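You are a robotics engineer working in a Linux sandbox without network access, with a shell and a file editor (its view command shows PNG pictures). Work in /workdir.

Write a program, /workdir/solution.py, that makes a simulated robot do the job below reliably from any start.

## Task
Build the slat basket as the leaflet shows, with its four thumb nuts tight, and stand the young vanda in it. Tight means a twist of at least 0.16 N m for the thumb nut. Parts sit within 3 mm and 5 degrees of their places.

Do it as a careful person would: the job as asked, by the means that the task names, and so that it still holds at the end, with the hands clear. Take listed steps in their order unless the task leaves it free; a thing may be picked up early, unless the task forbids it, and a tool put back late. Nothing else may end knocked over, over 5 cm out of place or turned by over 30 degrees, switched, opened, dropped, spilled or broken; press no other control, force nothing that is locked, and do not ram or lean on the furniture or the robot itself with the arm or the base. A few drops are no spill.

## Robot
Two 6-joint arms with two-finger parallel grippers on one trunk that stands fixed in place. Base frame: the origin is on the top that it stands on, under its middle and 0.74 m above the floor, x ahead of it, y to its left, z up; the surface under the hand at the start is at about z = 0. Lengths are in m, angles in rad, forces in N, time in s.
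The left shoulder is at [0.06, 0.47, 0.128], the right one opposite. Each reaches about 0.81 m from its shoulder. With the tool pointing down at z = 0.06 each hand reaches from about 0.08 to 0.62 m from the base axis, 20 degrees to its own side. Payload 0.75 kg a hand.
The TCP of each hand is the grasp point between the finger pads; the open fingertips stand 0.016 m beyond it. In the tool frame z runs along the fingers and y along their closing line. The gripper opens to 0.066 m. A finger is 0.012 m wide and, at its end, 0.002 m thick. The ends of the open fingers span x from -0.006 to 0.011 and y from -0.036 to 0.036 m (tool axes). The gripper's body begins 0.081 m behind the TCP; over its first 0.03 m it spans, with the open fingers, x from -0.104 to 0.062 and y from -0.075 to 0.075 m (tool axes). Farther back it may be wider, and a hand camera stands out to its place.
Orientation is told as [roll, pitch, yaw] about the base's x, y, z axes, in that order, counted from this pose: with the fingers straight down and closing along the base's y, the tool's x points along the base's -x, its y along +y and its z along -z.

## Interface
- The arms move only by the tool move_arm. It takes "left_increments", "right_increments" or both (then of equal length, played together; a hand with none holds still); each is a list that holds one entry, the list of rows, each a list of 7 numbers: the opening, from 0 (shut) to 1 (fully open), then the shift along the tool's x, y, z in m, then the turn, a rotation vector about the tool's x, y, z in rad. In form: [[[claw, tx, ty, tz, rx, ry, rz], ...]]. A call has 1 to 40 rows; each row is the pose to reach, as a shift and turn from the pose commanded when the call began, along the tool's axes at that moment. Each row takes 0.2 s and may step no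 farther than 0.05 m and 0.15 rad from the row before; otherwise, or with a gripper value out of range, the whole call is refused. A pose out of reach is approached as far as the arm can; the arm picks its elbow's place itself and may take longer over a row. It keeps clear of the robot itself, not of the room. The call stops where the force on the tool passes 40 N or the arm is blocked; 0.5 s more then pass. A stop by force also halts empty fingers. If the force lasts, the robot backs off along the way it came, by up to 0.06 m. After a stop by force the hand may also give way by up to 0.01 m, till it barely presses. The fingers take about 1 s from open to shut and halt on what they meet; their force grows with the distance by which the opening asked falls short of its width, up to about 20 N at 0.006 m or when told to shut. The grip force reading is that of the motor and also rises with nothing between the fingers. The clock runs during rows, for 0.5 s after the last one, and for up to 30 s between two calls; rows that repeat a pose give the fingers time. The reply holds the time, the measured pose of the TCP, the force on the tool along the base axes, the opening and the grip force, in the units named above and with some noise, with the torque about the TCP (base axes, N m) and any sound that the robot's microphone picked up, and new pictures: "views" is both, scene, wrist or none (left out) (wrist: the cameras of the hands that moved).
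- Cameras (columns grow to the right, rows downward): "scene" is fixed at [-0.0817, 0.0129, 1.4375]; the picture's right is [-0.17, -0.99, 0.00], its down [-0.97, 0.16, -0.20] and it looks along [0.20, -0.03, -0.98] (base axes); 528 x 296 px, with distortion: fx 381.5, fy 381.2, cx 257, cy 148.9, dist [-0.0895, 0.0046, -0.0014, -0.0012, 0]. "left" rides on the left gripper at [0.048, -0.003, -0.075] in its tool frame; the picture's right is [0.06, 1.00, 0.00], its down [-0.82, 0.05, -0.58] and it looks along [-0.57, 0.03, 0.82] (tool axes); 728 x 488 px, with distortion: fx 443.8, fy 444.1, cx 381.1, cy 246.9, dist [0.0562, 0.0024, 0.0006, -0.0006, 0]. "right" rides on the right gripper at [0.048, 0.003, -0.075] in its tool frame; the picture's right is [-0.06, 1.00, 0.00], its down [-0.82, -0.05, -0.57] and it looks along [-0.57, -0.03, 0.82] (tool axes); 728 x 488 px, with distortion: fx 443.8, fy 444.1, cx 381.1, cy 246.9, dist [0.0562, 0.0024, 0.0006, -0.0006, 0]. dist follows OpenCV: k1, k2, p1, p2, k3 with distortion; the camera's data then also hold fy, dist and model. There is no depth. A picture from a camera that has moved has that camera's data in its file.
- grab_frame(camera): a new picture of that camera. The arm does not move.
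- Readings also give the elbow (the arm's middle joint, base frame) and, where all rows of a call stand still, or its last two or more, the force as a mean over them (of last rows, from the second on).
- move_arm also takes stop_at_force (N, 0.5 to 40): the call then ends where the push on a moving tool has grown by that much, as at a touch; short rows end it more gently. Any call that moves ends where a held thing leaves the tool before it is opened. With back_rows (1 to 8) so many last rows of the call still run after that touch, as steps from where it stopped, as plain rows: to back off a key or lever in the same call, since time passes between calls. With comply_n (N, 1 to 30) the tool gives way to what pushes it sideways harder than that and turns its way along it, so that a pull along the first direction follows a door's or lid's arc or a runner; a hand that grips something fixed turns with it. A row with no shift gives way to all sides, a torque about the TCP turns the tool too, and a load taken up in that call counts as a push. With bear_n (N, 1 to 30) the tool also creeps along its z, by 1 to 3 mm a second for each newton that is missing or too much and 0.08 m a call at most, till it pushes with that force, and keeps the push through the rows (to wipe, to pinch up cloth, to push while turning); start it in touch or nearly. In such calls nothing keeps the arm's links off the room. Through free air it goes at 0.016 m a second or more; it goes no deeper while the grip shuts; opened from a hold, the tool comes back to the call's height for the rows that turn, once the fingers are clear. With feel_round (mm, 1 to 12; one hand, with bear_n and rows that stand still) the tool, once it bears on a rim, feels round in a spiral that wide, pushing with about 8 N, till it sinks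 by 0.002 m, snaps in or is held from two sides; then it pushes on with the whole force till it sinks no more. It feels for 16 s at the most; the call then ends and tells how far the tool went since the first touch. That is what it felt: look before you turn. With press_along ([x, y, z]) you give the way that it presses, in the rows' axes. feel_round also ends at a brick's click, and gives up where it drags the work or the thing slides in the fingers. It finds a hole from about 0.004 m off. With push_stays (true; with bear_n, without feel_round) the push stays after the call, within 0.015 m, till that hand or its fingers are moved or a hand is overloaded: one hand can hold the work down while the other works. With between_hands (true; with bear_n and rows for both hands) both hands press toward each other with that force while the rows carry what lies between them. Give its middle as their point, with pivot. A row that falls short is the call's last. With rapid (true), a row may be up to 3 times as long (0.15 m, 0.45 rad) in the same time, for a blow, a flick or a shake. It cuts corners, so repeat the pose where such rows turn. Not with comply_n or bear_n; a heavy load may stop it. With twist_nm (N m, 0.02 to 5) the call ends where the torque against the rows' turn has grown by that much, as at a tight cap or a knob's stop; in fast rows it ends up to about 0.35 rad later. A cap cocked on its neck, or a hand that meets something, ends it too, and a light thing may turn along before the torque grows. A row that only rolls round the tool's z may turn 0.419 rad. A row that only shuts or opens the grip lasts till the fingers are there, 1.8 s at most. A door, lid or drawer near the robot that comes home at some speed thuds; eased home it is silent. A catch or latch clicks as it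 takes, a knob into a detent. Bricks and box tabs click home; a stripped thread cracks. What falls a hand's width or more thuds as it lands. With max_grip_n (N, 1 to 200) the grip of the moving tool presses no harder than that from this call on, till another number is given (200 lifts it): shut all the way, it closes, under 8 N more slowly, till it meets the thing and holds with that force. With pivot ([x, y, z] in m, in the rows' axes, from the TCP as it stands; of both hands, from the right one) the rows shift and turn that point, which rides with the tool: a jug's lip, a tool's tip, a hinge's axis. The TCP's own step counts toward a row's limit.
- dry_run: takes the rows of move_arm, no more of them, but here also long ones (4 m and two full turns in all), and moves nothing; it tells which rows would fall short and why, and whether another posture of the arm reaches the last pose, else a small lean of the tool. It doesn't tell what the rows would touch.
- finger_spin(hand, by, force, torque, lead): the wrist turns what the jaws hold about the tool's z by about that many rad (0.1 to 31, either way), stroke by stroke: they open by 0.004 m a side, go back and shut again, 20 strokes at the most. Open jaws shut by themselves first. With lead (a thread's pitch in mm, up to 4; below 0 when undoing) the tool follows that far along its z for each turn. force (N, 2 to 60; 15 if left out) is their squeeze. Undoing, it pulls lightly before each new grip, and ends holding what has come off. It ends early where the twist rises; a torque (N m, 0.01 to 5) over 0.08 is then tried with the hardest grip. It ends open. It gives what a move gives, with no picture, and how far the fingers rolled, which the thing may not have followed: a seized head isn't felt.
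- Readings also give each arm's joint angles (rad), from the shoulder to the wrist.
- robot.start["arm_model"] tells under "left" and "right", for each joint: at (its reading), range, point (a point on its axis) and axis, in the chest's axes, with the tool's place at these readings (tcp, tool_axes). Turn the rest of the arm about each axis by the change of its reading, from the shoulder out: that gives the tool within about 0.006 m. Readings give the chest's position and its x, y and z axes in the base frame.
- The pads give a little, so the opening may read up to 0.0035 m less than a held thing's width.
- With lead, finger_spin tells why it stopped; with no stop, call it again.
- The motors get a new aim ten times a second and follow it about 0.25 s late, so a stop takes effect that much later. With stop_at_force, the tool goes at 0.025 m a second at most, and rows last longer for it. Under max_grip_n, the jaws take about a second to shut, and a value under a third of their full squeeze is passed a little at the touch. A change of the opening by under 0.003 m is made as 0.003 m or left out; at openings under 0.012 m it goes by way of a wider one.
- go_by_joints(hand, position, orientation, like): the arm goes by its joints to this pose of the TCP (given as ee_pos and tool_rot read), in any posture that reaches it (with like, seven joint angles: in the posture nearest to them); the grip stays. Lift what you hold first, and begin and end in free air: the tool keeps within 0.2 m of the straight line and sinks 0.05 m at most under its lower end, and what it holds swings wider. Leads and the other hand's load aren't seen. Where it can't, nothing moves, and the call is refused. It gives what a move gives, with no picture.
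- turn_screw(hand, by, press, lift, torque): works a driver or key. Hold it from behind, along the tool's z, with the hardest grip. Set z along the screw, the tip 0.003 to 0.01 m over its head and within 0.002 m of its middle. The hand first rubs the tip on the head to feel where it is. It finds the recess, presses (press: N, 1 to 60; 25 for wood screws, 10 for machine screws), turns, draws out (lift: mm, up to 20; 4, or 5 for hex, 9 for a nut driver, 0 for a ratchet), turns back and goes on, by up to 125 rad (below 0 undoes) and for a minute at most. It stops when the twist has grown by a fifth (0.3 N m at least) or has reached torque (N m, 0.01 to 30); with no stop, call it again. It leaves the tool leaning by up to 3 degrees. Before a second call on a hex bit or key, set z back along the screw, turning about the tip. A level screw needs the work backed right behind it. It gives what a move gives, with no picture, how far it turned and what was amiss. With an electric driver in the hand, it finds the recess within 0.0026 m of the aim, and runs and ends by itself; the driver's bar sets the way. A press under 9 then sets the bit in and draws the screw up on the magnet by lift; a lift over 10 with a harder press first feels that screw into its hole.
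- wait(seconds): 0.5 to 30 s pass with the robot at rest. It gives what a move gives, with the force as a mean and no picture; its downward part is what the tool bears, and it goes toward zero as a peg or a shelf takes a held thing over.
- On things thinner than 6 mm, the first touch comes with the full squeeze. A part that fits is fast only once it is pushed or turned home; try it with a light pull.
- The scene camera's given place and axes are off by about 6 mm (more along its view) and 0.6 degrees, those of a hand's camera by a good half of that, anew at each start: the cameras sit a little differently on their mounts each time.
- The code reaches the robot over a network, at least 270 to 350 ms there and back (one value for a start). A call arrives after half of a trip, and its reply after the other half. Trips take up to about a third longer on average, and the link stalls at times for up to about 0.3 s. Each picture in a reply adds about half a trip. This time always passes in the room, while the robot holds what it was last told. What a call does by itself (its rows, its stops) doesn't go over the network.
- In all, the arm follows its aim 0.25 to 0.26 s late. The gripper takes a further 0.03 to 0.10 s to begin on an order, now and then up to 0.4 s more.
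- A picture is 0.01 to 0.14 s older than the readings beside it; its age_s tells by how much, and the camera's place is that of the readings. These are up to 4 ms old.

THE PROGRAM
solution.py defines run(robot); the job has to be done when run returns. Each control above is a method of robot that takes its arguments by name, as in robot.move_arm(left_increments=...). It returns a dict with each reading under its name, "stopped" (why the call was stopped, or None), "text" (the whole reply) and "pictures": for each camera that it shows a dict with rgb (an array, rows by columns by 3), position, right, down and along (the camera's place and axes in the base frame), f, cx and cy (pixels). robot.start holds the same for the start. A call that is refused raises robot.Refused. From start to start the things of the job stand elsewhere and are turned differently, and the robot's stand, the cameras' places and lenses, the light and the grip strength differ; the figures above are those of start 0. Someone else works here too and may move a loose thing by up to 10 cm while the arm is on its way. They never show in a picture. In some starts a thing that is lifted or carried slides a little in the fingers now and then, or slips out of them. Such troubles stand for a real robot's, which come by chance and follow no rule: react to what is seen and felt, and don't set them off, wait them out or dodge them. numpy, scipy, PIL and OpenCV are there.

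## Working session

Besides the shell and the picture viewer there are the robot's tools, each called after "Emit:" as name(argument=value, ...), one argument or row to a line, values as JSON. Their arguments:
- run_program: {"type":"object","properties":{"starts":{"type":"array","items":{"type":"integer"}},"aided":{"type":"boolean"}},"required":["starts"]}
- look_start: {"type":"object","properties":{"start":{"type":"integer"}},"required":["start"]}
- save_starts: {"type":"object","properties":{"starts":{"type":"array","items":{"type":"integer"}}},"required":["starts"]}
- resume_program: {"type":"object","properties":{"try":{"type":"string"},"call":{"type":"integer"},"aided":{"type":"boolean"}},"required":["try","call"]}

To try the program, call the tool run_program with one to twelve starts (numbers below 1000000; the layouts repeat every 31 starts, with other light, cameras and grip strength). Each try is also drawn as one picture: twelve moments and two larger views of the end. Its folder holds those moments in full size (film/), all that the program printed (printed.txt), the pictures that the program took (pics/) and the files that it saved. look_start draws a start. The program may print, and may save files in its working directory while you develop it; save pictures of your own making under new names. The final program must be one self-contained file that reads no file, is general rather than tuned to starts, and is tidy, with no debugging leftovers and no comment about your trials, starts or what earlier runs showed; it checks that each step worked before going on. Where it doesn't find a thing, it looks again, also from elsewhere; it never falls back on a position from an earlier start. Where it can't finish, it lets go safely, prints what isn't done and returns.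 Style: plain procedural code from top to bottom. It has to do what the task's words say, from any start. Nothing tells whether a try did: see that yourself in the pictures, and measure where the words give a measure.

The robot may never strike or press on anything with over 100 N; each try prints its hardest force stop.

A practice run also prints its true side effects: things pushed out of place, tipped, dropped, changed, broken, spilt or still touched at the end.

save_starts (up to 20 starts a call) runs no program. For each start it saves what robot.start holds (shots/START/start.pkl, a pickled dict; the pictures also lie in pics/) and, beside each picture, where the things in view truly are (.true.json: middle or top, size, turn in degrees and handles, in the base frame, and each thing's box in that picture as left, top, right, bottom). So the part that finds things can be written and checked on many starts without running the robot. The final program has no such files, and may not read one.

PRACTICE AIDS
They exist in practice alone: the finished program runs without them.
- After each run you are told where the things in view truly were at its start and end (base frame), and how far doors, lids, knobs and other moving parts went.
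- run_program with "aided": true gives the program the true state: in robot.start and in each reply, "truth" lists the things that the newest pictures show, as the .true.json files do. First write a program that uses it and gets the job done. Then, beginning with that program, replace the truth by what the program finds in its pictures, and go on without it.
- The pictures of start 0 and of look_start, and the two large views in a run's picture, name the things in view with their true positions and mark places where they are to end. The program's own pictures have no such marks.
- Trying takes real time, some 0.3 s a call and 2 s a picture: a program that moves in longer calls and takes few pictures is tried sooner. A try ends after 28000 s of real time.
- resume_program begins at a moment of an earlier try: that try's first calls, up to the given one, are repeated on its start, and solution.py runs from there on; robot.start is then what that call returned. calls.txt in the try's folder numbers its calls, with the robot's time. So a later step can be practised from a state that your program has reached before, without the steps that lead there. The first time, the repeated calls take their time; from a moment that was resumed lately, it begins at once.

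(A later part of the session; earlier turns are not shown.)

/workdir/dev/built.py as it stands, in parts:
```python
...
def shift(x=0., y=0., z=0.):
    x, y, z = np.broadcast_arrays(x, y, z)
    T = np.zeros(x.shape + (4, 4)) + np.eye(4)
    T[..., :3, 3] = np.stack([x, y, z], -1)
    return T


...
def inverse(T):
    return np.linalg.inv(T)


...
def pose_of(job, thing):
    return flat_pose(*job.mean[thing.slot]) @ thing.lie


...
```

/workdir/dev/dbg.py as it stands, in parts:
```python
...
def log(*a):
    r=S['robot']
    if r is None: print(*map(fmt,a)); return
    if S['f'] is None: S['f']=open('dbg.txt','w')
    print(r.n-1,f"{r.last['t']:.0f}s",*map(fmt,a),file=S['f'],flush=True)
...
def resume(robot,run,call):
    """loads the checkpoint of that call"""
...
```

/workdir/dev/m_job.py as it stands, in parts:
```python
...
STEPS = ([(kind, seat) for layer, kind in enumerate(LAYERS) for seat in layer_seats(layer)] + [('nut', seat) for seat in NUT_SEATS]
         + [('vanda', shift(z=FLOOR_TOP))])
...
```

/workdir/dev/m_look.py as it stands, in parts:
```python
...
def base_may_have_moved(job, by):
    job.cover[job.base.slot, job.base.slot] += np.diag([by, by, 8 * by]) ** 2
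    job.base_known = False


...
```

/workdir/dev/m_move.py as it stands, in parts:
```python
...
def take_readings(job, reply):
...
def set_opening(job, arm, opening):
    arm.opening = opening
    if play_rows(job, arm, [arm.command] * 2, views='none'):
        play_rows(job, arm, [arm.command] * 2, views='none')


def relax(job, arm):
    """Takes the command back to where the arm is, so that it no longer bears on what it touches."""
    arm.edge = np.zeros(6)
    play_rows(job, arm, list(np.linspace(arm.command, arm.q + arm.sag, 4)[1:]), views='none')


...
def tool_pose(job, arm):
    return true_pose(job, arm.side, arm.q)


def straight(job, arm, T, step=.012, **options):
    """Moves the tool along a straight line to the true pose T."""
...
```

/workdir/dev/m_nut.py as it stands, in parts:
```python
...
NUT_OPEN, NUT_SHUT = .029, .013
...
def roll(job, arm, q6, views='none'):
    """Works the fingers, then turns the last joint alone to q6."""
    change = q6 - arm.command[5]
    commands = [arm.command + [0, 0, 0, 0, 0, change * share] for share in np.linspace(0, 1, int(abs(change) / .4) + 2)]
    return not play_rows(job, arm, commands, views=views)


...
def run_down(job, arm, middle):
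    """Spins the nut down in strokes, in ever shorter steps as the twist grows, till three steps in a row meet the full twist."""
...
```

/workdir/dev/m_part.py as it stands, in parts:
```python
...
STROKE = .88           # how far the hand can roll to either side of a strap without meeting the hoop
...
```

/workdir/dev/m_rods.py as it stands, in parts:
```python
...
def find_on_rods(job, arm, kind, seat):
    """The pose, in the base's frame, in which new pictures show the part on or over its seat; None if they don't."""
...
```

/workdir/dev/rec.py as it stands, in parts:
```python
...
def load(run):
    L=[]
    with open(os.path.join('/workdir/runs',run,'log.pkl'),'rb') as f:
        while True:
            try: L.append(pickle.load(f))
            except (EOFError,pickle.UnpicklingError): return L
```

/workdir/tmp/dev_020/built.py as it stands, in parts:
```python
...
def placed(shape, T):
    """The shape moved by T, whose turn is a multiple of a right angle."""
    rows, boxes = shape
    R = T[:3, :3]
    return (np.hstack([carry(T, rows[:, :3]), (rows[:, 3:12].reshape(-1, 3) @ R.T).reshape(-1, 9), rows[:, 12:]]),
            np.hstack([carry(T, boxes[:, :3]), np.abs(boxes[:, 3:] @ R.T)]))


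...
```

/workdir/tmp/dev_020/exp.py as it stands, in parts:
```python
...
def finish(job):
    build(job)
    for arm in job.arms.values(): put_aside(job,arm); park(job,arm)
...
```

```bash
cd /workdir; cat dev/exp.py dev/dbg.py; cat dev/m_move.py
```

```text
from m_job import *
import dbg,m_job,m_nut,glob,os
from rec import Rec
def where(robot):
    """finds the checkpoint whose time matches"""
    for f in sorted(glob.glob(f'/workdir/runs/0*_start*/dbg.txt')):
        for l in open(f):
            w=l.split()
            if len(w)>3 and w[2]=='CHECKPOINT' and abs(float(w[1][:-1])-robot.start['t'])<.6:
                j=pickle.load(open(glob.glob(os.path.dirname(f)+f'/job_{int(w[0]):04d}_*.pkl')[0],'rb'))
                if all(np.abs(a.q-solve_joints(s,read_pose(robot.start,s))).max()<.03 for s,a in j.arms.items()): return f.split('/')[-2],int(w[0])
import pickle
def resumed(robot):
    job=dbg.resume(robot,*where(robot)); take_readings(job,job.robot.start)
    return job
def finish(job):
    build(job)
    for arm in job.arms.values(): put_aside(job,arm); park(job,arm)
def run(robot):
    if robot.start['t']>1: finish(resumed(robot))
    else:
        robot=Rec(robot); dbg.S['robot']=robot; m_job.run(robot)
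import pickle,time,os,numpy as np
np.set_printoptions(suppress=True,linewidth=220,precision=1)
S=dict(robot=None,f=None)
def fmt(a):
    return f'{a:.2f}' if isinstance(a,(float,np.floating)) else str(a)
def log(*a):
    r=S['robot']
    if r is None: print(*map(fmt,a)); return
    if S['f'] is None: S['f']=open('dbg.txt','w')
    print(r.n-1,f"{r.last['t']:.0f}s",*map(fmt,a),file=S['f'],flush=True)
def checkpoint(job,tag):
    r=S['robot']
    if r is None: return
    rob=job.robot; job.robot=None; views={s:a.view for s,a in job.arms.items()}
    pickle.dump(job,open(f'job_{r.n-1:04d}_{tag}.pkl','wb')); job.robot=rob
    log('CHECKPOINT',tag,'cpu',round(time.process_time()),'real',round(time.time()-r.t0),*[x for a in job.arms.values() for x in (a.sag*1000,a.play*1000)])
def picture(name,im):
    import cv2; r=S['robot']
    cv2.imwrite(f'dbg_{r.n-1 if r else 0:04d}_{name}.jpg',im[...,::-1])
def resume(robot,run,call):
    """loads the checkpoint of that call"""
    import glob; from rec import Rec
    robot=Rec(robot); robot.n=call+1; S['robot']=robot
    job=pickle.load(open(glob.glob(f'/workdir/runs/{run}/job_{call:04d}_*.pkl')[0],'rb')); job.robot=robot
    for a in job.arms.values():
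        if not hasattr(a,'barred'): a.barred=[]
    for k,v in dict(last_place={},stuck=False,vanda_tries=0,base_known=True).items():
        if not hasattr(job,k): setattr(job,k,v)
    for t in job.things:
        if not hasattr(t,'lie'): t.lie=np.eye(4); t.stray=False
    return job
from m_plan import *

# ---------------------------------------------------------------- moving an arm

START_SAG = np.array([0., -.012, -.008, 0., 0., 0.])
START_PLAY = np.array([.0025, .012, .009, .003, .004, .004])


def new_arm(side):
    return Record(side=side, q=None, command=None, edge=np.zeros(6), sag=START_SAG.copy(), play=START_PLAY.copy(),
                  opening=FULL_OPEN, width=FULL_OPEN, load=None, parked=False, view=None, barred=[])


def take_readings(job, reply):
    for arm in job.arms.values():
        arm.q = solve_joints(arm.side, read_pose(reply, arm.side))
        arm.width, arm.angles = reply[arm.side + '_grip_width'], list(reply[arm.side + '_joint angles'])
        arm.force, arm.moment = np.array(reply[arm.side + '_force']), np.array(reply[arm.side + '_moment'])
        if arm.side in reply.get('pictures', {}):
            arm.view = hand_view(job, reply, arm.side)
    return reply


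def play_rows(job, arm, commands, **options):
    """Sends joint commands, one for each row, as increments of the tool; tells why the call was stopped, if it was."""
    origin = inverse(forward(arm.side, arm.command))
    rows = [[arm.opening / FULL_OPEN, *map(float, pose_twist(origin @ T))] for T in forward(arm.side, np.array(commands))]
    options[arm.side + '_increments'] = [rows]
    try:
        stopped = take_readings(job, job.robot.move_arm(**options))['stopped']
    except job.robot.Refused as refusal:
        stopped = str(refusal)
    arm.command, arm.parked = commands[-1], False
    if stopped:
        log('STOPPED', stopped, 'M', arm.moment * 100, 'lead', (arm.command - arm.q) * 1000, [l for l in job.robot.last['text'].split('\n') if 'sound' in l or 'heard' in l])  #D
        fix_command(job, arm, arm.q)
    return stopped


def fix_command(job, arm, q):
    """A short move by joints makes the commanded pose known exactly."""
    arm.command, arm.edge = q + arm.sag, np.zeros(6)
    T = forward(arm.side, arm.command)
    rpy = Rotation.from_matrix((T @ DOWN)[:3, :3]).as_euler('xyz')
    try:
        take_readings(job, job.robot.go_by_joints(hand=arm.side, position=T[:3, 3].tolist(), orientation=rpy.tolist(), like=arm.angles))
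    except job.robot.Refused as refusal:  #D
        log('FIX REFUSED', refusal)  #D
    except job.robot.Refused:
        pass


def spaced(side, path, step):
    """Resamples a joint path into rows no longer than step, easing in and out."""
    fine = np.vstack([np.linspace(a, b, 12, endpoint=False) for a, b in zip(path, path[1:])] + [path[-1]])
    T = forward(side, fine)
    spin = Rotation.from_matrix((inverse(T[:-1]) @ T[1:])[:, :3, :3]).magnitude()
    length = np.r_[0, np.cumsum(np.maximum(norm(np.diff(T[:, :3, 3], axis=0)) / step, spin / min(.105, 4 * step)) + 1e-9)]
    count = int(length[-1] + 1.9) if length[-1] > .5 else 1
    pace = np.ones(count)
    pace[[0, -1]] = .5
    marks = np.cumsum(pace) / pace.sum() * length[-1]
    return np.stack([np.interp(marks, length, fine[:, j]) for j in range(6)], 1)


def follow(job, arm, path, step=.032, look=False, free=True, **options):
    """Takes the arm's readings along a joint path, leading each joint by its friction."""
    rows = spaced(arm.side, np.vstack([arm.q, path]), step)
    parts = np.array_split(rows, (len(rows) + 33) // 34)
    for part in parts:
        last = part is parts[-1]
        commands, before, begin = [], arm.q, arm.q
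        for q in part:
            arm.edge = np.clip(arm.edge + (q - before) / .0006, -1, 1)
            commands.append(q + arm.sag + arm.edge * arm.play)
            before = q
        commands = [(arm.command + commands[0]) / 2] * int(np.abs(commands[0] - arm.command).sum() > .14) + commands
        if play_rows(job, arm, commands + commands[-1:] * (last + (last and look)), views='wrist' if look and last else 'none', **options):
            return False
        if norm((forward(arm.side, arm.q) - forward(arm.side, part[-1]))[:3, 3]) > .03:
            log('SHORT', (arm.q - part[-1]) * 1000, part[-1], arm.force)  #D
            arm.barred.append(part[-1])
            fix_command(job, arm, arm.q)
            return False
        if free and last:
            miss = np.clip(part[-1] - arm.q, -.02, .02) * (np.abs(arm.edge) == 1)
            arm.sag += .5 * miss
            arm.play = np.clip(arm.play + .12 * miss * arm.edge * (np.abs(part[-1] - begin) > .004), .5 * START_PLAY, 2 * START_PLAY)
    return True


def nudge(job, arm, change, rows=1, **options):
    """Changes only some joints; the commands of the others stay as they are."""
    edge = np.where(change == 0, arm.edge, np.sign(change))
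    taken_up = arm.command + (edge - arm.edge) * arm.play
    commands, arm.edge = list(np.linspace(taken_up, taken_up + change, rows + 1)[1:]), edge
    return not play_rows(job, arm, commands + commands[-1:], views='none', **options)


def set_opening(job, arm, opening):
    arm.opening = opening
    if play_rows(job, arm, [arm.command] * 2, views='none'):
        play_rows(job, arm, [arm.command] * 2, views='none')


def relax(job, arm):
    """Takes the command back to where the arm is, so that it no longer bears on what it touches."""
    arm.edge = np.zeros(6)
    play_rows(job, arm, list(np.linspace(arm.command, arm.q + arm.sag, 4)[1:]), views='none')


def take_picture(job, arm):
    play_rows(job, arm, [arm.command], views='wrist')


def tool_pose(job, arm):
    return true_pose(job, arm.side, arm.q)


def straight(job, arm, T, step=.012, **options):
    """Moves the tool along a straight line to the true pose T."""
    now = tool_pose(job, arm)
    spin = pose_twist(inverse(now) @ T)[3:]
    poses = np.array([shift(*(s * (T - now)[:3, 3])) @ now @ twist_pose(np.r_[0, 0, 0, s * spin]) for s in np.linspace(0, 1, 7)[1:]])
    path = joints_for(job, arm.side, poses)
    path = path[np.isfinite(path).all(1)]
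    return len(path) > 0 and follow(job, arm, path, step, **options)


def travel(job, arm, goal, look=False, floor=0., opening=None):
    arm.opening = opening or arm.opening
    path = route(job, arm, goal, floor)
    if path is None:  #D
        log('NO ROUTE', arm.side, goal)  #D
    return path is not None and follow(job, arm, path, look=look)


def park(job, arm):
    if not arm.parked:
        arm.parked = travel(job, arm, park_joints(arm.side), floor=ABOVE_ALL * (not job.surveyed))


def park_joints(side):
    return solve_joints(side, hand_pose(.3, .36 if side == 'left' else -.36, .33, 0, -.2))
```

```bash
cd /workdir; cat > dev/lab.py <<'EOF'
from m_job import *
import dbg,exp,m_nut,m_move
def truth(job):
    T=job.robot.last.get('truth') or []
    T=T if isinstance(T,list) else T.get('things',[])
    return [(t['name'][:6],np.array(t['centre'])*1000,t['yaw'],t['tilt']) for t in T if ('nut' in t['name'] or 'strap' in t['name'] or 'vanda' in t['name']) and t['centre'][2]>.06]
def run(robot):
    job=dbg.resume(robot,'020_start0',389); take_readings(job,job.robot.start)
    arm=job.arms['left']; middle=arm.q[5]-STROKE; holder=job.arms['right']
    old=m_nut.centre_on_nut
    def centre(job,arm):
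        log('    truth',truth(job)); return old(job,arm)
    m_nut.centre_on_nut=centre
    tight=run_down(job,arm,middle)
    arm.opening=NUT_OPEN; roll(job,arm,middle)
    relax(job,holder); straight(job,holder,shift(z=.04)@tool_pose(job,holder),.008,free=False)
    set_opening(job,arm,NUT_OPEN); straight(job,arm,shift(z=.03)@tool_pose(job,arm)); base_may_have_moved(job,.003)
    kind,seat=STEPS[14]
    T=find_on_rods(job,arm,'nut',seat); log('NUT',tight,T is not None and (T-seat)[:3,3]*1000)
    job.placed.append(STEPS[14])
    exp.finish(job)
EOF
python3 - <<'EOF'
import sys; sys.path.insert(0,'dev')
import pickle,numpy as np
from m_job import *
j=pickle.load(open('runs/020_start0/job_0389_mid.pkl','rb'))
print(len(j.placed),[ (t.kind,t.name) for t in j.things],[a.load for a in j.arms.values()])
print(STEPS[14][1][:3,3]); print(inverse(pose_of(j,j.base))@tool_pose(j,j.arms['left']))
EOF
cat dev/rec.py
```

```text
14 [('base', 0), ('nut', 8), ('nut', 9), ('nut', 16), ('vanda', 19)] [None, None]
[0.1 0.1 0.1]
[[-0.7  0.8 -0.   0.1]
 [ 0.8  0.7 -0.   0.1]
 [ 0.  -0.  -1.   0.1]
 [ 0.   0.   0.   1. ]]
import pickle,time,os,re
class Rec:
    """records all calls and replies"""
    def __init__(s,robot):
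        s._r=robot; s.start=robot.start; s.Refused=robot.Refused; s.f=open('log.pkl','wb'); s.n=0; s.put('start',{},robot.start); s.t0=time.time(); s.last=robot.start
    def put(s,name,kw,r): pickle.dump((name,kw,r),s.f); s.f.flush(); s.n+=1
    def __getattr__(s,name):
        def call(**kw):
            r=getattr(s._r,name)(**kw); s.put(name,kw,r); s.last=r if 't' in r else s.last
            for k in r:
                if not re.match('left|right|chest|stop|text|pictures|t$|taken|truth',k):
                    import dbg; dbg.log('EXTRA',k,r[k])
            return r
        return call
def load(run):
    L=[]
    with open(os.path.join('/workdir/runs',run,'log.pkl'),'rb') as f:
        while True:
            try: L.append(pickle.load(f))
            except (EOFError,pickle.UnpicklingError): return L
```

```bash
cd /workdir; cat dev/m_look.py
```

```text
from m_find import *

# ---------------------------------------------------------------- looking about

KIT = {'pale': 8, 'dark': 4, 'strap': 2, 'nut': 4, 'vanda': 1}


def free_hand(job, arm):
    """Gets the other arm out of the way."""
    if not other_arm(job, arm).load:
        park(job, other_arm(job, arm))


def shown_points(job, arm, poses, points, farthest):
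    cameras = poses @ camera_mount(arm.side, job.mean[ARM_SLOT[arm.side]])
    seen = carry(inverse(cameras), points)
    return in_sight(job.open_view[arm.side], project(arm.view, seen), 22) & (norm(seen) < farthest) & (seen[..., 2] > .05)


def look_at(job, arm, points, distance, weights=None, leans=(-.55, .1), unlike=(), least=.3, floor=0., haste=.05):
    """Takes a picture from where the open hand's camera shows most of the points; tells which those are."""
    weights, count = np.full(len(points), 1 / len(points)) if weights is None else weights, 900
    poses = hand_pose(0., 0., 0., job.dice.uniform(-np.pi, np.pi, count), job.dice.uniform(*leans, count), job.dice.uniform(-.25, .25, count))
    ray = pixel_rays(arm.view, arm.view.centre * job.dice.uniform([.9, .4], [1.1, 1.1], (count, 2)))
    aim = np.einsum('nij,nj->ni', poses[:, :3, :3], carry(MOUNT[arm.side], distance * ray / norm(ray)[:, None]))
    near = weights * np.exp(-np.maximum(norm(points[:, :2] - SHOULDER[arm.side][:2]), .55) / .05)
    poses[:, :3, 3] = points[job.dice.choice(len(points), count, p=near / near.sum())] - aim
    q = joints_for(job, arm.side, poses)
    poses, q = poses[joint_room(q) > .1], q[joint_room(q) > .1]
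    shown = shown_points(job, arm, poses, points, 1.4 * distance)
    alike = sum(np.exp(-norm(poses[:, :3, 0] - T[:3, 0]) ** 2) + np.exp(-norm((poses[:, :3, 3] - T[:3, 3]) / .12) ** 2) for T in unlike)
    score = shown @ weights - .4 * alike - haste * np.abs(q - arm.q) @ [2, 2, 2, 1, 1, 1]
    balls, solids = room_balls(job), hand_solids(FULL_OPEN)
    for k in np.argsort(-score):
        if shown[k] @ weights > least and clearance(job, arm.side, q[k], solids, balls, floor)[0] > TRAVEL_GAP:
            free_hand(job, arm)
            if travel(job, arm, q[k], True, floor, FULL_OPEN):
                return shown[k]
    return None


def meet_base(job):
    """Finds the base and the leaflet, and gauges both arms on the base."""
    scene = scene_view(job.robot.grab_frame(camera='scene')['pictures']['scene'])
    job.grey['scene'] = table_grey(job, [scene])
    job.base = add_thing(job, 'base', np.eye(4))
    for guess in base_guesses(job, scene):
        put_thing(job, job.base, guess)
        job.room = shift(*guess[:2, 3])
        job.leaflet = find_leaflet(job, scene)
        job.leaflet_balls = leaflet_balls(job.room @ shift(*job.leaflet))
        log('leaflet', job.leaflet * 1000, 'base', guess[:2, 3] * 1000)  #D
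        fits = [base_looks(job, arm) for arm in job.arms.values()]
        if all(fits):
            prior = job.cover.copy()
            for view, fit in 3 * (fits[0] + fits[1]):
                job.cover = prior.copy() if fit is fits[0][0][1] else job.cover
                learn(job, view, [(job.base, facing_like(job, view, job.base, fit))])
            job.room = shift(*job.mean[job.base.slot][:2])
            job.leaflet_balls = leaflet_balls(job.room @ shift(*job.leaflet))
            log('base', job.mean[job.base.slot] * 1000, *[np.degrees(job.mean[ARM_SLOT[s]][:6]) for s in SIDES])  #D
            return True
    return False


def base_looks(job, arm):
    poses, views, fits = [], [], []
    while len(fits) < 3 and len(poses) < len(fits) + 3:
        if look_at(job, arm, carry(pose_of(job, job.base), BASE[0][::9, :3]), .38, leans=(-.5, .3), unlike=poses, floor=ABOVE_ALL) is None:
            break
        poses, views = poses + [tool_pose(job, arm)], views + [arm.view]
        learn_mount(job, arm.view)
        job.grey[arm.side] = table_grey(job, views)
        hide_fingers(job, arm.view)
        fit = find_base(job, arm.view)
        log('base look', arm.side, *(fit and (fit.count, fit.support) or ()))  #D
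        fits += [(arm.view, fit)] * bool(fit)
    return fits


def missing(job):
    """The kinds of which fewer have been found than the job still needs."""
    return [kind for kind, count in KIT.items() if sum(thing.kind == kind for thing in job.things) + sum(sort == kind for sort, _ in job.placed) < count]


def table_cells(job):
    x, y = np.mgrid[-.08:.7:.03, -.63:.64:.03]
    cells = np.c_[x.ravel(), y.ravel(), np.full(x.size, .01)]
    inner = carry(inverse(job.room), cells)
    reach = np.min([norm(cells[:, :2] - at[:2]) for at in SHOULDER.values()], 0)
    balls = np.vstack([FIXTURES, job.leaflet_balls])
    free = (norm(cells[:, None] - balls[:, :3]) > balls[:, 3] + .02).all(1) & ((inner[:, 0] < job.leaflet[0]) | (np.abs(inner[:, 1] - job.leaflet[1]) > LEAFLET_HALF_WIDTH))
    return cells[free & (reach < .66) & (np.abs(inner[:, 1]) < ROOM_HALF_WIDTH - .05) & (inner[:, 0] < .28) & (np.abs(inner[:, :2]).max(1) > .08)]


def survey(job, rounds=3):
    """Looks over the whole table, and again from elsewhere while something is missing."""
    cells, views = table_cells(job), []
    need = np.ones(len(cells))
    for again in range(rounds):
        for arm in sorted(job.arms.values(), key=lambda arm: arm.parked):
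            own = norm(cells[:, :2] - SHOULDER[arm.side][:2]) < norm(cells[:, :2] - SHOULDER[other_arm(job, arm).side][:2]) + .05
            for _ in range(8):
                shown = look_at(job, arm, cells, .44, (need + 1e-6) * own / 100, least=.14, floor=ABOVE_ALL, haste=.012)
                if shown is None:
                    break
                need[shown] *= .12
                views.append(arm.view)
                note_things(job, arm.view)
                if again and not missing(job):
                    return True
        if 'vanda' in missing(job):
            meet_vanda(job, views)
        log('survey', len(views), [(kind, [thing.seen for thing in job.things if thing.kind == kind]) for kind in KIT])  #D
        job.surveyed = True
        if not missing(job):
            return True
        need = np.sqrt(need)
    return False


def look_round(job, place, radius=.13):
    """Pictures of the table round a place, from several sides, till nothing is missing."""
    cells, arm, poses, views = table_cells(job), nearest_arm(job, place), [], []
    cells = cells[norm(cells[:, :2] - place) < radius]
    weights = np.exp(-(norm(cells[:, :2] - place) / radius) ** 2)
    while len(views) < 3 and len(cells) and missing(job):
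        shown = look_at(job, arm, cells, .33, weights / weights.sum(), unlike=poses, least=.15, floor=ABOVE_ALL * ('vanda' in missing(job)))
        if shown is None:
            break
        weights[shown] *= .4
        poses, views = poses + [tool_pose(job, arm)], views + [arm.view]
        note_things(job, arm.view)
    log('look round', place * 1000, len(views), missing(job))  #D
    return views


def nearest_arm(job, place):
    return min(job.arms.values(), key=lambda arm: norm(SHOULDER[arm.side][:2] - place[:2]))


def gauge_vanda(job, T, floor=0.):
    """The vanda's pose from three close pictures round T; None if it isn't there."""
    arm, poses, views = nearest_arm(job, T[:3, 3]), [], []
    while len(views) < 3 and look_at(job, arm, carry(T, BALLS['vanda'][:, :3]), .28, leans=(-.4, .5), unlike=poses, floor=floor, haste=.02) is not None:
        poses, views = poses + [tool_pose(job, arm)], views + [arm.view]
        if inside_basket(job, T):
            locate_basket(job, arm.view, [(VANDA_BOXES, inverse(camera_of(job, arm.view)) @ T)], .001)
    T, green = fit_vanda(job, views, T, .012)
    log('gauge vanda', len(views), green, T[:3, 3] * 1000, np.degrees(yaw_of(T)))  #D
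    for k, view in enumerate(views):  #D
        picture(f'vanda{k}', spots_on(view, carry(inverse(camera_of(job, view)) @ T, VANDA)))  #D
    return T if len(views) > 1 and green > .4 * len(views) else None


def spots_on(view, points):  #D
    im = view.rgb.copy()  #D
    for p in project(view, points):  #D
        cv2.circle(im, (int(p[0] * 16), int(p[1] * 16)), 24, (0, 255, 255), -1, cv2.LINE_AA, 4)  #D
    return im  #D


def meet_vanda(job, views):
    """Enters the vanda, if these pictures show it standing."""
    T = find_vanda(job, views)
    T = None if T is None else gauge_vanda(job, T, ABOVE_ALL)
    if T is not None:
        job.things = [thing for thing in job.things if thing is job.base or thing.seen > 2 or norm((pose_of(job, thing) - T)[:2, 3]) > .07]
        add_thing(job, 'vanda', T)


def locate_basket(job, view, screens=(), doubt=.004):
    """Fits the basket as built so far, searching about as far as doubt; tells how well the picture agrees, None if it shows too little."""
    T, _, _, spread = expected(job, *camera_motion(job, view), job.base)
    spread = 4 * spread + body_spread(doubt, doubt, .0003, .002, .002, 7 * doubt)
    fit = search_fit(view, basket_shape(job), T, spread, int(3000 * doubt), .9 if screens else .72, screens, .04)
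    log('basket fit', *(fit and (fit.count, fit.support, pose_twist(inverse(T) @ fit.T) * 1000) or ()))  #D
    if not fit or fit.count < 100:
        return None
    if fit.support > .62:
        picture('basket', overlay(view, fit))  #D
        learn(job, view, [(job.base, facing_like(job, view, job.base, fit))])
    return fit.support


def overlay(view, fit):  #D
    im, px = view.rgb.copy(), project(view, carry(fit.T, fit.points))  #D
    for p, m in zip(px, fit.matched):  #D
        cv2.circle(im, (int(p[0] * 16), int(p[1] * 16)), 20, (0, 255, 255) if m else (255, 0, 255), -1, cv2.LINE_AA, 4)  #D
    return im  #D


def base_may_have_moved(job, by):
    job.cover[job.base.slot, job.base.slot] += np.diag([by, by, 8 * by]) ** 2
    job.base_known = False


def check_basket(job, arm, focus=None, unlike=()):
    """Looks at the basket till it has been fitted."""
    poses = list(unlike)
    for doubt in (.004, .012, .03, .06):
        points = carry(pose_of(job, job.base), BASE[0][::12, :3] if focus is None else np.vstack([BASE[0][::24, :3], focus]))
        if look_at(job, arm, points, .27 + 2 * doubt, unlike=poses, leans=(-.55, .2), haste=.12) is None:
            break
        poses.append(tool_pose(job, arm))
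        job.base_known = (locate_basket(job, arm.view, doubt=doubt) or 0) > .62
        if job.base_known:
            return True
    return False
```

Emit:
resume_program(
  try="020_start0",
  call=389,
  aided=true,
)

```text
start 0: the program ran to its end; ended at 2356 s after 615 calls; force stops 0; side effects: none; picture: runs/022_start0/film.png
truly, at the start (base frame, m): dark slat middle [0.456, -0.209, 0.007], turned -1.0 degrees; dark slat middle [0.429, -0.162, 0.007], turned -1.0 degrees; pale slat middle [0.45, 0.315, 0.007], turned 154.0 degrees; pale slat middle [0.275, 0.216, 0.007], turned 0.0 degrees; pale slat middle [0.337, -0.1, 0.007], turned -16.0 degrees; pale slat middle [0.263, -0.154, 0.007], turned -1.0 degrees; dark slat middle [0.447, 0.196, 0.007], turned -7.0 degrees; dark slat middle [0.221, 0.398, 0.007], turned -175.0 degrees; pale slat middle [0.107, 0.175, 0.007], turned 157.0 degrees; pale slat middle [0.23, -0.295, 0.007], turned 178.0 degrees; pale slat middle [0.214, -0.197, 0.007], turned -3.0 degrees; pale slat middle [0.24, 0.256, 0.007], turned 1.0 degrees; hanger strap middle [0.288, 0.316, 0.03], turned -8.0 degrees; hanger strap middle [0.262, -0.249, 0.03], turned 175.0 degrees; young vanda middle [0.295, -0.412, 0.1], turned -68.0 degrees; thumb nut middle [0.375, 0.144, 0.006], turned -80.0 degrees
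truly, at the end (base frame, m): dark slat middle [0.278, 0.057, 0.021], turned -96.0 degrees; pale slat middle [0.397, 0.044, 0.077], turned 84.0 degrees; pale slat middle [0.397, 0.043, 0.049], turned 83.0 degrees; pale slat middle [0.278, 0.057, 0.077], turned -96.0 degrees; pale slat middle [0.278, 0.056, 0.049], turned -97.0 degrees; dark slat middle [0.398, 0.043, 0.021], turned -96.0 degrees; pale slat middle [0.344, 0.109, 0.091], turned 174.0 degrees; pale slat middle [0.331, -0.01, 0.035], turned -6.0 degrees; pale slat middle [0.344, 0.109, 0.035], turned -6.0 degrees; hanger strap middle [0.345, 0.11, 0.127], turned -6.0 degrees; hanger strap middle [0.33, -0.011, 0.128], turned -6.0 degrees; young vanda middle [0.295, -0.412, 0.1], turned -68.0 degrees; thumb nut middle [0.271, -0.003, 0.106], turned 5.0 degrees; thumb nut middle [0.285, 0.116, 0.106], turned -169.0 degrees; thumb nut middle [0.404, 0.103, 0.106], turned -120.0 degrees; thumb nut middle [0.39, -0.017, 0.106], turned -42.0 degrees
Not done: part 19
```

```bash
cd /workdir; ls runs/022_start0 | head -80; cut -c1-260 runs/022_start0/dbg.txt | grep -v 'truth\|  centre' | head -220
```

```text
calls.txt
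dbg.txt
dbg_0433_basket.jpg
dbg_0433_verify.jpg
dbg_0440_held.jpg
dbg_0441_basket.jpg
dbg_0441_held.jpg
dbg_0454_basket.jpg
dbg_0454_held.jpg
dbg_0461_press.jpg
dbg_0588_basket.jpg
dbg_0588_verify.jpg
dbg_0594_held.jpg
dbg_0595_held.jpg
dbg_0607_held.jpg
dbg_0608_basket.jpg
dbg_0608_held.jpg
dbg_0612_basket.jpg
dbg_0612_held.jpg
dbg_0619_press.jpg
dbg_0724_basket.jpg
dbg_0724_verify.jpg
dbg_0730_held.jpg
dbg_0732_held.jpg
dbg_0745_held.jpg
dbg_0747_basket.jpg
dbg_0747_held.jpg
dbg_0755_basket.jpg
dbg_0755_held.jpg
dbg_0762_press.jpg
dbg_0933_vanda0.jpg
dbg_0933_vanda1.jpg
dbg_0933_vanda2.jpg
dbg_0935_basket.jpg
dbg_0942_vanda0.jpg
dbg_0942_vanda1.jpg
dbg_0942_vanda2.jpg
dbg_0949_vanda0.jpg
dbg_0949_vanda1.jpg
dbg_0949_vanda2.jpg
dbg_0956_vanda0.jpg
dbg_0956_vanda1.jpg
dbg_0956_vanda2.jpg
dbg_0965_vanda0.jpg
dbg_0965_vanda1.jpg
dbg_0965_vanda2.jpg
dbg_0972_vanda0.jpg
dbg_0972_vanda1.jpg
dbg_0972_vanda2.jpg
dbg_0980_vanda0.jpg
dbg_0980_vanda1.jpg
dbg_0980_vanda2.jpg
dbg_0987_vanda0.jpg
dbg_0987_vanda1.jpg
dbg_0987_vanda2.jpg
dbg_0995_vanda0.jpg
dbg_0995_vanda1.jpg
dbg_0995_vanda2.jpg
dbg_1002_vanda0.jpg
dbg_1002_vanda1.jpg
dbg_1002_vanda2.jpg
film
film.png
job_0433_p15.pkl
job_0588_p16.pkl
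job_0724_p17.pkl
job_0930_p18.pkl
log.pkl
pics
printed.txt
solution.py
393 925s stroke [ 8.7 32. ] w 20.60 F [ 0.6  1.1 18.4]
419 959s stroke [ 0.5 20.3 25.6 23.  24.7 24.8 17.4 15.5 11.6  9.1  3.8 -1.6 18.3 27.8 24.1 19.8 22.7 18.2 14.7 10.7  7.8  4.9  0.5  8.2 25.7] w 20.50 F [-1.1 -0.1 18.5]
426 969s tight [-1.9 16.2 28.5 23.7 23.6] 21.60
433 987s basket fit 1094 0.69 [-0.  -2.5 -1.  -7.5  1.4  1.4]
433 987s verify 64 1.00 [-0.1  0.7  0.  -0.4 -0.6 -0. ] base [345.7  21.6   9.7]
433 987s NUT True [-0.1  0.7  0. ]
433 987s CHECKPOINT p15 cpu 2 real 252 [ -2.8 -20.1  -7.4   1.5  -0.9  -2.9] [ 2.1 11.5  8.   3.7  3.8  2. ] [ -0.7 -20.9 -12.6  -0.6   5.7   5.6] [4.7 7.2 8.6 4.7 8.  2. ]
433 987s PLAN nut 15 right 9 1.82 grip [ 1.5  0.  18.5] lean 0.00 drop 0.00
435 996s take right nut 9 True [  0.2   0.1 -31.2]
438 1002s lowered [-0.7  1.1 -0.1]
439 1003s gripped 20.50
440 1006s held 44 0.93 [ 0.3 -0.  -0.1 -0.9  0.8  0. ] 1
441 1010s held 44 0.93 [-0.1  0.1  0.1  1.4  1.  -0. ] 1
441 1010s basket fit 167 0.84 [  0.9   0.8  -1.3   6.1 -17.    4.2]
441 1010s   aim [-0.4  2.8] [-0.4 -0.2]
442 1012s     change [ 0.  -0.   0.  -9.5  9.   0. ] got [ 0.2  1.   9.9 -5.6  8.5  0. ]
442 1012s   aim [-1.7 -0.7] [-0.2  0.5]
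443 1013s     change [ 0.   0.   0.  -4.3 -7.4  0. ] got [ -1.2   2.5 -18.2  -7.3   1.8  -0.7]
443 1013s   aim [1.7 0.1] [-0.7  0.5]
444 1014s     change [ 0.  -0.   0.   6.   5.1  0. ] got [-0.4  1.1 -2.6  8.9 16.5 -1.5]
444 1014s   aim [-1.6 -1.3] [0.2 0.9]
445 1016s     change [ 0.   0.   0.  -2.  -9.3  0. ] got [ -0.   -1.9  10.1  -3.6 -26.9   2. ]
445 1016s   aim [1.6 1.4] [-0.8  0. ]
446 1017s     change [ 0.  -0.   0.   1.7  9.6  0. ] got [-0.6  2.   1.1  9.5 16.1 -1.5]
446 1017s   aim [-2.1 -0.4] [0.3 0.4]
447 1018s     change [ 0.   0.   0.  -6.2 -7.4  0. ] got [  0.2  -3.3   1.2 -16.5 -11.    0.4]
447 1018s   aim [ 2.  -0.9] [-0.8  0.5]
448 1020s     change [ 0.  -0.   0.   9.7  2.6  0. ] got [-0.   3.4 -3.3 17.3  8.6 -1.2]
448 1020s   aim [-1.7  0.4] [0.2 0.2]
449 1021s     change [ 0.   0.   0.  -7.5 -3.4  0. ] got [ -0.5   0.3  -1.9 -10.8 -12.4   0.3]
449 1021s   aim [2.2 1.2] [-0.8  0. ]
450 1022s     change [ 0.  -0.   0.   4.5 10.5  0. ] got [ 0.3 -2.8 10.1  9.1  9.2 -0.4]
451 1024s   sink 19.13 got 13.21 lead [  1.2 -15.8  -6.1   0.4   7.2   3.4] [-10.1 -12.8  -2.5]
452 1025s   sink 6.88 got 5.59 lead [  1.2 -18.6  -2.7   1.5   7.3   3.4] [-10.7 -13.6  -1.3]
453 1027s   sink 2.29 got 0.00 lead [  1.2 -14.5  -2.7   1.5   7.3   3.4] [ -8.7 -10.4   0.5]
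454 1028s held 44 0.98 [-0.1 -0.1  0.2  1.1  0.9 -0. ] 1
454 1028s basket fit 166 0.80 [ -0.3  -0.6  -0.5   2.6 -14.4  -6.7]
454 1028s engage -4.40 [-0.7  0.1] [ -8.  -10.7   0.3]
455 1030s press plan left -0.60 1290 spot [-60.   25.   83.5] axis [-0.  -0.3 -0.9] gap 36.77
459 1044s lowered [ 0.5 -0.7  1.7]
460 1046s pressed lever [   0.  -480.9 -338.9  -35.6  -54.9    0. ] cmd [ 0.  26.7 18.8 12.7 20.5  0. ] got [-2.   1.4 -1.5  5.6  3.1 -3.5] F [ 1.3 -1.5  8.2] [ 2.1 -4.  17.6] tip [-0.3  0.3 -0.5]
465 1053s stroke [4.  6.5] w 20.60 F [ 1.6 -2.8 20.1]
469 1061s stroke [6.7 7.5] w 20.50 F [ 1.8 -1.2 20.6]
472 1067s stroke [4.6 5.5] w 20.50 F [ 1.2 -1.3 21.1]
476 1074s stroke [8.2 8.8] w 20.60 F [ 1.1 -1.4 20. ]
482 1084s stroke [7.5 6.3] w 20.60 F [ 1.2 -0.7 20.7]
486 1092s stroke [4.6 7.5] w 20.60 F [ 0.5 -0.8 21.2]
492 1101s stroke [6.  6.7] w 20.60 F [ 0.5 -0.7 21. ]
495 1107s stroke [5.1 5.6] w 20.60 F [ 0.2  1.9 22.6]
499 1115s stroke [5.9 7.9] w 20.60 F [-0.1 -1.  22.7]
503 1122s stroke [8.6 9.3] w 20.60 F [ 1.1  0.4 21.5]
509 1132s stroke [6.7 5.9] w 20.60 F [ 0.2 -0.4 22.1]
513 1139s stroke [7.4 8.5] w 20.60 F [ 0.5 -1.  22.1]
519 1149s stroke [5.2 5.7] w 20.60 F [ 0.3  0.1 22.6]
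523 1156s stroke [6.4 7.4] w 20.60 F [ 0.4  0.2 22.3]
526 1162s stroke [7.1 6.8] w 20.60 F [ 0.3 -0.1 22.5]
529 1168s stroke [8.5 8.5] w 20.60 F [ 1.3  1.8 21.8]
533 1175s stroke [7.1 7.2] w 20.60 F [ 0.9  0.2 22.7]
536 1181s stroke [6.  7.3] w 20.60 F [ 0.3  0.2 21.7]
539 1187s stroke [7.4 4.7] w 20.60 F [ 1.8 -0.6 21.7]
544 1195s stroke [8.7 7.4] w 20.60 F [ 1.   1.5 20.8]
549 1204s stroke [ 5.9 10.5] w 20.60 F [ 0.   0.7 21.5]
552 1210s stroke [8.3 7.2] w 20.60 F [ 1.2  0.4 21.4]
555 1216s stroke [5.2 8.5] w 20.60 F [ 0.   0.9 22.2]
559 1223s stroke [7.9 9.8] w 20.60 F [ 1.  0. 21.]
563 1230s stroke [6.7 7.3] w 20.60 F [ 1.  -0.9 21.5]
575 1247s stroke [13.4 12.  25.1 18.2 18.1 13.8 11.3 12.4 13.5 15.4] w 20.60 F [-0.4  1.5 22.5]
581 1256s tight [ 0.2 10.8 27.4 29.3 32.8] 20.60
588 1272s basket fit 1132 0.75 [  3.5   6.5  -1.4 -13.2  -5.9  70.7]
588 1272s verify 64 0.88 [ 0.4  0.6 -0.4 -0.3  0.2 -0. ] base [348.8  28.4  78.3]
588 1272s NUT True [ 0.4  0.6 -0.4]
588 1272s CHECKPOINT p16 cpu 11 real 1163 [ -0.9  -9.  -14.7   0.8   6.6   0.5] [1.6 8.8 8.8 2.3 4.3 2.8] [ -1.9 -26.3 -19.   -0.9  12.3   6. ] [4.4 8.7 5.6 2.9 5.1 2.8]
588 1272s handover ('right', 8, np.float64(0.7685987770302936), array([220., -20.]))
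589 1278s take right nut 8 True [  0.1  -0.  -18.6]
592 1284s lowered [ 0.8 -0.9 -0.8]
593 1286s gripped 21.40
594 1288s held 44 1.00 [-0.1  0.2  1.3 -1.2  1.2  0. ] 1
595 1295s held 43 0.98 [-0.4  0.   0.3 -0.2  0.3 -0. ] 1
598 1301s lowered [-0.1  1.   0.7]
600 1305s PLAN nut 16 left 22 1.00 grip [ 1.5  0.  18.5] lean 0.00 drop 0.00
602 1314s take left nut 22 True [ -1.    0.3 -12.4]
605 1320s lowered [-0.2  0.   0.5]
606 1321s gripped 22.00
607 1324s held 47 0.91 [-0.4  0.1  1.3 -1.   0.9 -0. ] 1
608 1326s held 47 0.85 [ 0.2  0.1 -0.4  2.6 -0.5 -2.6] 1
608 1326s basket fit 503 0.76 [-0.2  0.5 -0.4 -7.9 -8.8  1.8]
608 1326s   aim [ 0.3 -1.5] [-0.3 -0.2]
609 1329s     change [ 0.  -0.   0.   2.3  6.7  1.1] got [ 0.9 -1.7  3.1 -0.1  5.3  7.8]
609 1329s   aim [-0.4  0.4] [-0.1 -0.5]
610 1332s   sink 20.02 got 12.71 lead [  1.4   4.3 -10.8   2.8   9.8  -1.1] [-0.3  0.9  5.8]
611 1333s   sink 5.31 got 3.98 lead [ 1.3  4.3 -9.7  1.1  8.4 -0.7] [-3.7  6.3  4.7]
612 1334s held 47 0.87 [ 0.   0.   0.2 -1.6  1.2 -0. ] 1
612 1334s basket fit 456 0.68 [-0.7  1.5 -0.1 -8.2 -5.5 -8.6]
612 1334s engage -5.09 [-0.2  0.5] [-4.5  7.6  4.4]
613 1336s press plan right -0.30 291 spot [ 60. -60. 112.] axis [-0.2  0.4 -0.9] gap 39.13
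617 1348s lowered [1.6 1.  2.5]
618 1350s pressed lever [   0.  -562.7 -318.    93.9  -14.9    0. ] cmd [  0.   55.2  17.7 -23.5  12.8   0. ] got [-0.5  3.5 -3.   2.5  7.3 -6.1] F [9.2 7.2 4.3] [-2.7 -3.3 22.7] tip [-0.9 -0.5 -0.9]
622 1356s stroke [1.5 4.1] w 21.80 F [-2.6 -3.  21.9]
626 1363s stroke [5.9 0.6] w 20.50 F [ 0.5 -0.3 24.1]
630 1370s stroke [0.4 5.4] w 20.60 F [-0.1  0.  24.2]
633 1376s stroke [1.3 3.7] w 20.60 F [-0.3 -1.7 23.9]
637 1384s stroke [3.4 2.5] w 20.60 F [-0.6 -0.8 24.3]
640 1390s stroke [7.9 5.6] w 20.60 F [ 0.7  0.7 21.6]
643 1396s stroke [5.8 0.3] w 20.80 F [ 0.1  0.7 20.3]
646 1403s stroke [4.1 2.7] w 20.60 F [ 1.1  1.5 20.2]
649 1408s stroke [5.3 3.9] w 20.60 F [ 1.3  1.4 21.2]
653 1416s stroke [7.2 2.9] w 20.60 F [-1.3 -0.3 22.8]
657 1423s stroke [2.1 6.8] w 20.80 F [-1.9  0.6 20.7]
661 1430s stroke [3.9 3.9] w 20.80 F [-1.2  0.2 20.3]
664 1436s stroke [4.9 4.6] w 20.60 F [ 0.6  1.5 20.7]
668 1443s stroke [5.1 3.8] w 20.60 F [-1.5 -1.  22.5]
672 1451s stroke [6.5 3.8] w 20.60 F [-1.1  1.5 20.3]
678 1460s stroke [7.2 5.5] w 20.80 F [-1.3  2.4 20. ]
682 1468s stroke [7.2 6.2] w 20.60 F [-1.4  1.  19.7]
686 1475s stroke [0.2 5.1] w 20.60 F [-0.3  1.9 19.5]
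689 1481s stroke [5.6 5.8] w 20.80 F [ 0.2  0.5 20.1]
692 1487s stroke [2.6 4.6] w 20.60 F [ 0.5  1.6 20.9]
695 1493s stroke [7.3 2.7] w 20.60 F [-0.8  1.8 20.5]
698 1499s stroke [3.8 1.2] w 20.50 F [ 1.1  2.9 19.7]
701 1505s stroke [3.7 3.8] w 20.60 F [-0.7  1.8 21. ]
705 1512s stroke [7.5 0.9] w 20.80 F [-0.5  2.4 20.9]
709 1520s stroke [2.1 7.6] w 20.60 F [ 1.3  3.1 19.3]
712 1526s stroke [5.6 5.7] w 20.80 F [-1.   3.5 20.7]
717 1534s tight [21.7 23.1 22.6 31.3] 21.00
724 1549s basket fit 1155 0.74 [-2.4  6.7 -0.  -6.2 -6.4 -4. ]
724 1549s verify 64 0.97 [-0.5  0.2  1.4 -0.2 -0.5 -0. ] base [344.6  36.2  67.1]
724 1549s NUT True [-0.5  0.2  1.4]
724 1549s CHECKPOINT p17 cpu 21 real 2038 [ -0.7 -21.   -8.7  -0.6   1.3   0.5] [2.2 9.6 6.9 2.2 4.  2.8] [  0.7 -16.6 -18.8   3.   10.5   8.2] [ 4.6 11.4  8.8  3.7  5.6  3.2]
724 1549s handover ('left', 16, np.float64(1.26), array([140.,   0.]))
725 1556s take left nut 16 True [  -0.1   -0.2 -230.3]
728 1562s lowered [-0.2 -0.1  0.8]
729 1564s gripped 20.50
730 1566s held 46 0.98 [-0.2  0.1  0.4 -0.   0.1  0. ] 1
732 1578s held 46 0.98 [ 0.  -0.   0.1 -0.1  0.1  0. ] 1
735 1583s lowered [0.6 0.8 1.9]
737 1586s PLAN nut 17 right 23 0.50 grip [ 1.5  0.  18.5] lean 0.00 drop 0.00
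740 1602s take right nut 23 True [ -2.8  -0.1 127.8]
743 1608s lowered [-0.6  0.7 -0.3]
744 1610s gripped 20.50
745 1612s held 44 0.84 [0.5 0.2 0.2 0.5 3.3 5.4] 1
747 1623s held 44 0.95 [-0.1  0.   0.3 -0.1  0.1  0. ] 1
747 1623s basket fit 489 0.71 [-0.1  0.5 -0.8  4.7 -4.7  2.3]
747 1623s   aim [-2.5  0.4] [-0.2  0.3]
748 1625s     change [  0.    0.    0.  -11.   -3.6   0. ] got [-2.1  3.5 -0.9 -0.1  1.8  0. ]
748 1625s   aim [-1.6 -0.3] [-0.1  0.4]
749 1626s     change [ 0.   0.   0.  -6.1 -4.5  0. ] got [ -0.5   0.9   6.4  -9.3 -13.3  -0. ]
749 1626s   aim [ 1.  -0.1] [-0.9  0.1]
750 1628s     change [ 0.  -0.   0.   4.3  1.9  0. ] got [ 0.4 -1.8  9.1  2.   1.7 -0.4]
750 1628s   aim [-0.7 -2. ] [-0.7  0.3]
751 1629s     change [ 0.   0.   0.   1.4 -9.8  0. ] got [-0.   1.4 -2.2  2.9 -8.9  0.6]
751 1629s   aim [-0.1  0.4] [-0.8 -0.3]
752 1631s   sink 16.91 got 12.82 lead [  2.   -8.6 -12.7  -2.    4.7   6.6] [ -5.6 -12.9   2.1]
753 1632s   sink 5.56 got 2.61 lead [  1.9  -5.8 -14.   -1.5   6.    7.1] [ -6.  -11.    4.6]
754 1634s   sink 2.56 got 0.26 lead [  2.   -1.2 -13.1  -1.5   5.6   7.2] [ -4.5 -10.2   7.8]
755 1634s held 44 1.00 [ 0.5 -0.  -0.7  1.   1.  -0. ] 1
755 1634s basket fit 417 0.71 [ 0.4  0.8 -0.4  4.9 -2.9 -2.2]
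755 1634s engage -5.15 [0.2 0.6] [-4.5 -9.4  8.2]
756 1637s press plan left -0.53 577 spot [ 60.  60. 112.] axis [-0.2 -0.3 -0.9] gap 38.89
760 1650s lowered [ 0.7 -0.3  0.1]
761 1652s pressed lever [   0.  -498.  -300.1  -76.5    0.8    0. ] cmd [ 0.  27.7 16.7 24.3 -0.2  0. ] got [ 2.2 -2.3  7.1 -6.5 -7.1 10.9] F [ 1.3 -0.8  5.4] [ 5.4 -3.6 24.5] tip [-0.  -0.1 -0.5]
765 1658s stroke [ 7.4 10.4] w 20.50 F [ 3.6 -2.9 23. ]
769 1666s stroke [8.5 7.3] w 20.60 F [ 2.4  0.  23.4]
773 1673s stroke [10.1  9.9] w 21.80 F [ 1.1  0.4 23. ]
777 1680s stroke [6.6 9.3] w 21.80 F [ 1.   1.7 23.4]
781 1688s stroke [8.5 9. ] w 20.60 F [ 0.1  1.  23.3]
785 1695s stroke [8.2 8.2] w 20.60 F [ 1.1  1.4 22.5]
789 1702s stroke [ 5.4 10.7] w 20.60 F [ 1.7  0.4 22.9]
795 1712s stroke [ 8.6 10.2] w 20.60 F [-0.3  1.8 21.7]
799 1719s stroke [5.7 9.8] w 22.10 F [ 0.4  1.2 22.3]
803 1726s stroke [8.2 8.8] w 22.10 F [ 0.2  1.4 22. ]
807 1734s stroke [6.7 8.9] w 20.60 F [-0.5  1.3 22.1]
811 1741s stroke [6.1 8.3] w 20.60 F [-0.1  2.2 21.8]
815 1748s stroke [9.1 6.4] w 20.60 F [-0.6  2.1 21.6]
818 1754s stroke [7.3 9.3] w 20.60 F [-0.7  1.1 22.3]
822 1762s stroke [9.4 7.3] w 20.60 F [-0.1  2.6 21.6]
826 1770s stroke [6.8 8.7] w 20.60 F [-0.5  1.6 22.1]
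829 1776s stroke [5.3 7.5] w 20.60 F [-0.2  1.1 22.2]
836 1786s stroke [12.2  9.2  9.5  7.8  6.6] w 20.60 F [-0.5  1.6 21.7]
845 1799s stroke [ 7.8  9.8 11.7  8.2  7.2  7.8  9.7  9.8] w 20.60 F [ 0.6  1.5 22.5]
855 1813s stroke [ 7.6  8.6  8.5  7.4  7.3  7.5  9.5 11.7] w 20.60 F [ 0.2  0.4 21.1]
865 1827s stroke [ 8.9  6.6  4.9 10.1 12.4  9.   8.1  6.6] w 20.60 F [ 0.7  1.5 22.3]
875 1841s stroke [ 4.   6.  10.8 11.7  8.2 13.3  7.6 10.5  6.7] w 20.60 F [ 1.3  1.8 21.4]
887 1857s stroke [ 6.3 10.5  8.  10.7  6.4  6.9  7.4  7.4 10.4  7.8] w 20.60 F [ 0.3  1.  21.3]
890 1863s stroke [ 7.5 12.5] w 20.60 F [ 1.1  0.7 20.8]
900 1877s stroke [ 9.3  8.7 12.  11.9  8.3  8.1  8.9  6.5  7.6] w 20.60 F [ 0.5  1.7 21.1]
911 1892s stroke [ 7.2  5.4  7.4 11.4 10.3 11.8 19.  16.5 18.5] w 20.50 F [ 0.2  0.2 21.8]
920 1905s tight [-1.4 13.2 14.6 20.1 21.5 23.8 24.  29.4] 21.50
927 1919s basket fit 1214 0.41 [  -6.2    5.5   -3.3   35.7  -10.1 -150.4]
928 1925s basket fit 1250 0.44 [  -8.     6.6    3.8   33.6  -11.6 -183.9]
929 1934s basket fit 1136 0.50 [  -8.3    5.9   -2.2   61.4  -17.4 -185.5]
930 1946s basket fit 1116 0.52 [  23.3   19.6   -4.2  115.7    7.2 -170.5]
930 1946s NUT True False
930 1946s CHECKPOINT p18 cpu 65 real 3403 [ -0.5  -9.9 -14.9  -1.6   3.4  -0.5] [1.6 9.  7.5 3.1 4.4 3.2] [  4.2 -11.4 -32.5  -5.6  16.5   2.7] [ 2.5 10.3 11.6  2.9  4.   3.3]
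933 1980s gauge vanda 3 2.31 [ 290.4 -405.3    0. ] -67.03
934 1985s basket fit 1159 0.27 [ -6.6   6.2   3.5   3.1  27.7 -59.6]
935 1993s basket fit 1263 0.73 [  -7.3   14.2    0.2    4.1   -3.1 -176.3]
935 1993s PLAN vanda 18 right 19 3.41 grip [  0.   0. 115.] lean 0.82 drop 0
936 2001s vanda check 0.54 [  7.  -12.4] 0.83
936 2001s take right vanda 19 False [0. 0. 0.]
939 2021s look round [ 290.4 -405.3] 3 ['vanda']
942 2034s gauge vanda 3 2.75 [ 290.1 -406.4    0. ] -67.45
942 2034s PLAN vanda 18 right 24 3.41 grip [  0.   0. 115.] lean 0.82 drop 0
943 2040s vanda check 0.54 [ 7.5 -9.7] 1.15
943 2040s take right vanda 24 False [ 0. -0.  0.]
946 2057s look round [ 290.1 -406.4] 3 ['vanda']
949 2072s gauge vanda 3 2.42 [ 292.  -406.1    0. ] -66.90
949 2072s PLAN vanda 18 right 25 3.41 grip [  0.   0. 115.] lean 0.82 drop 0
950 2075s vanda check 0.54 [  5.  -11.8] 0.04
950 2075s take right vanda 25 False [0. 0. 0.]
953 2092s look round [ 292.  -406.1] 3 ['vanda']
956 2105s gauge vanda 3 2.56 [ 290.1 -406.6    0. ] -68.77
956 2105s PLAN vanda 18 right 26 3.41 grip [  0.   0. 115.] lean 0.82 drop 0
958 2117s vanda check 0.62 [ 12.6 -32.5] -2.40
958 2117s take right vanda 26 False [0. 0. 0.]
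962 2138s look round [ 290.1 -406.6] 3 ['vanda']
965 2154s gauge vanda 3 2.53 [ 291.5 -405.8    0. ] -66.53
965 2154s PLAN vanda 18 right 27 3.41 grip [  0.   0. 115.] lean 0.82 drop 0
966 2158s vanda check 0.54 [  5.6 -12.4] -0.66
966 2158s take right vanda 27 False [ 0.  0. -0.]
969 2175s look round [ 291.5 -405.8] 3 ['vanda']
```

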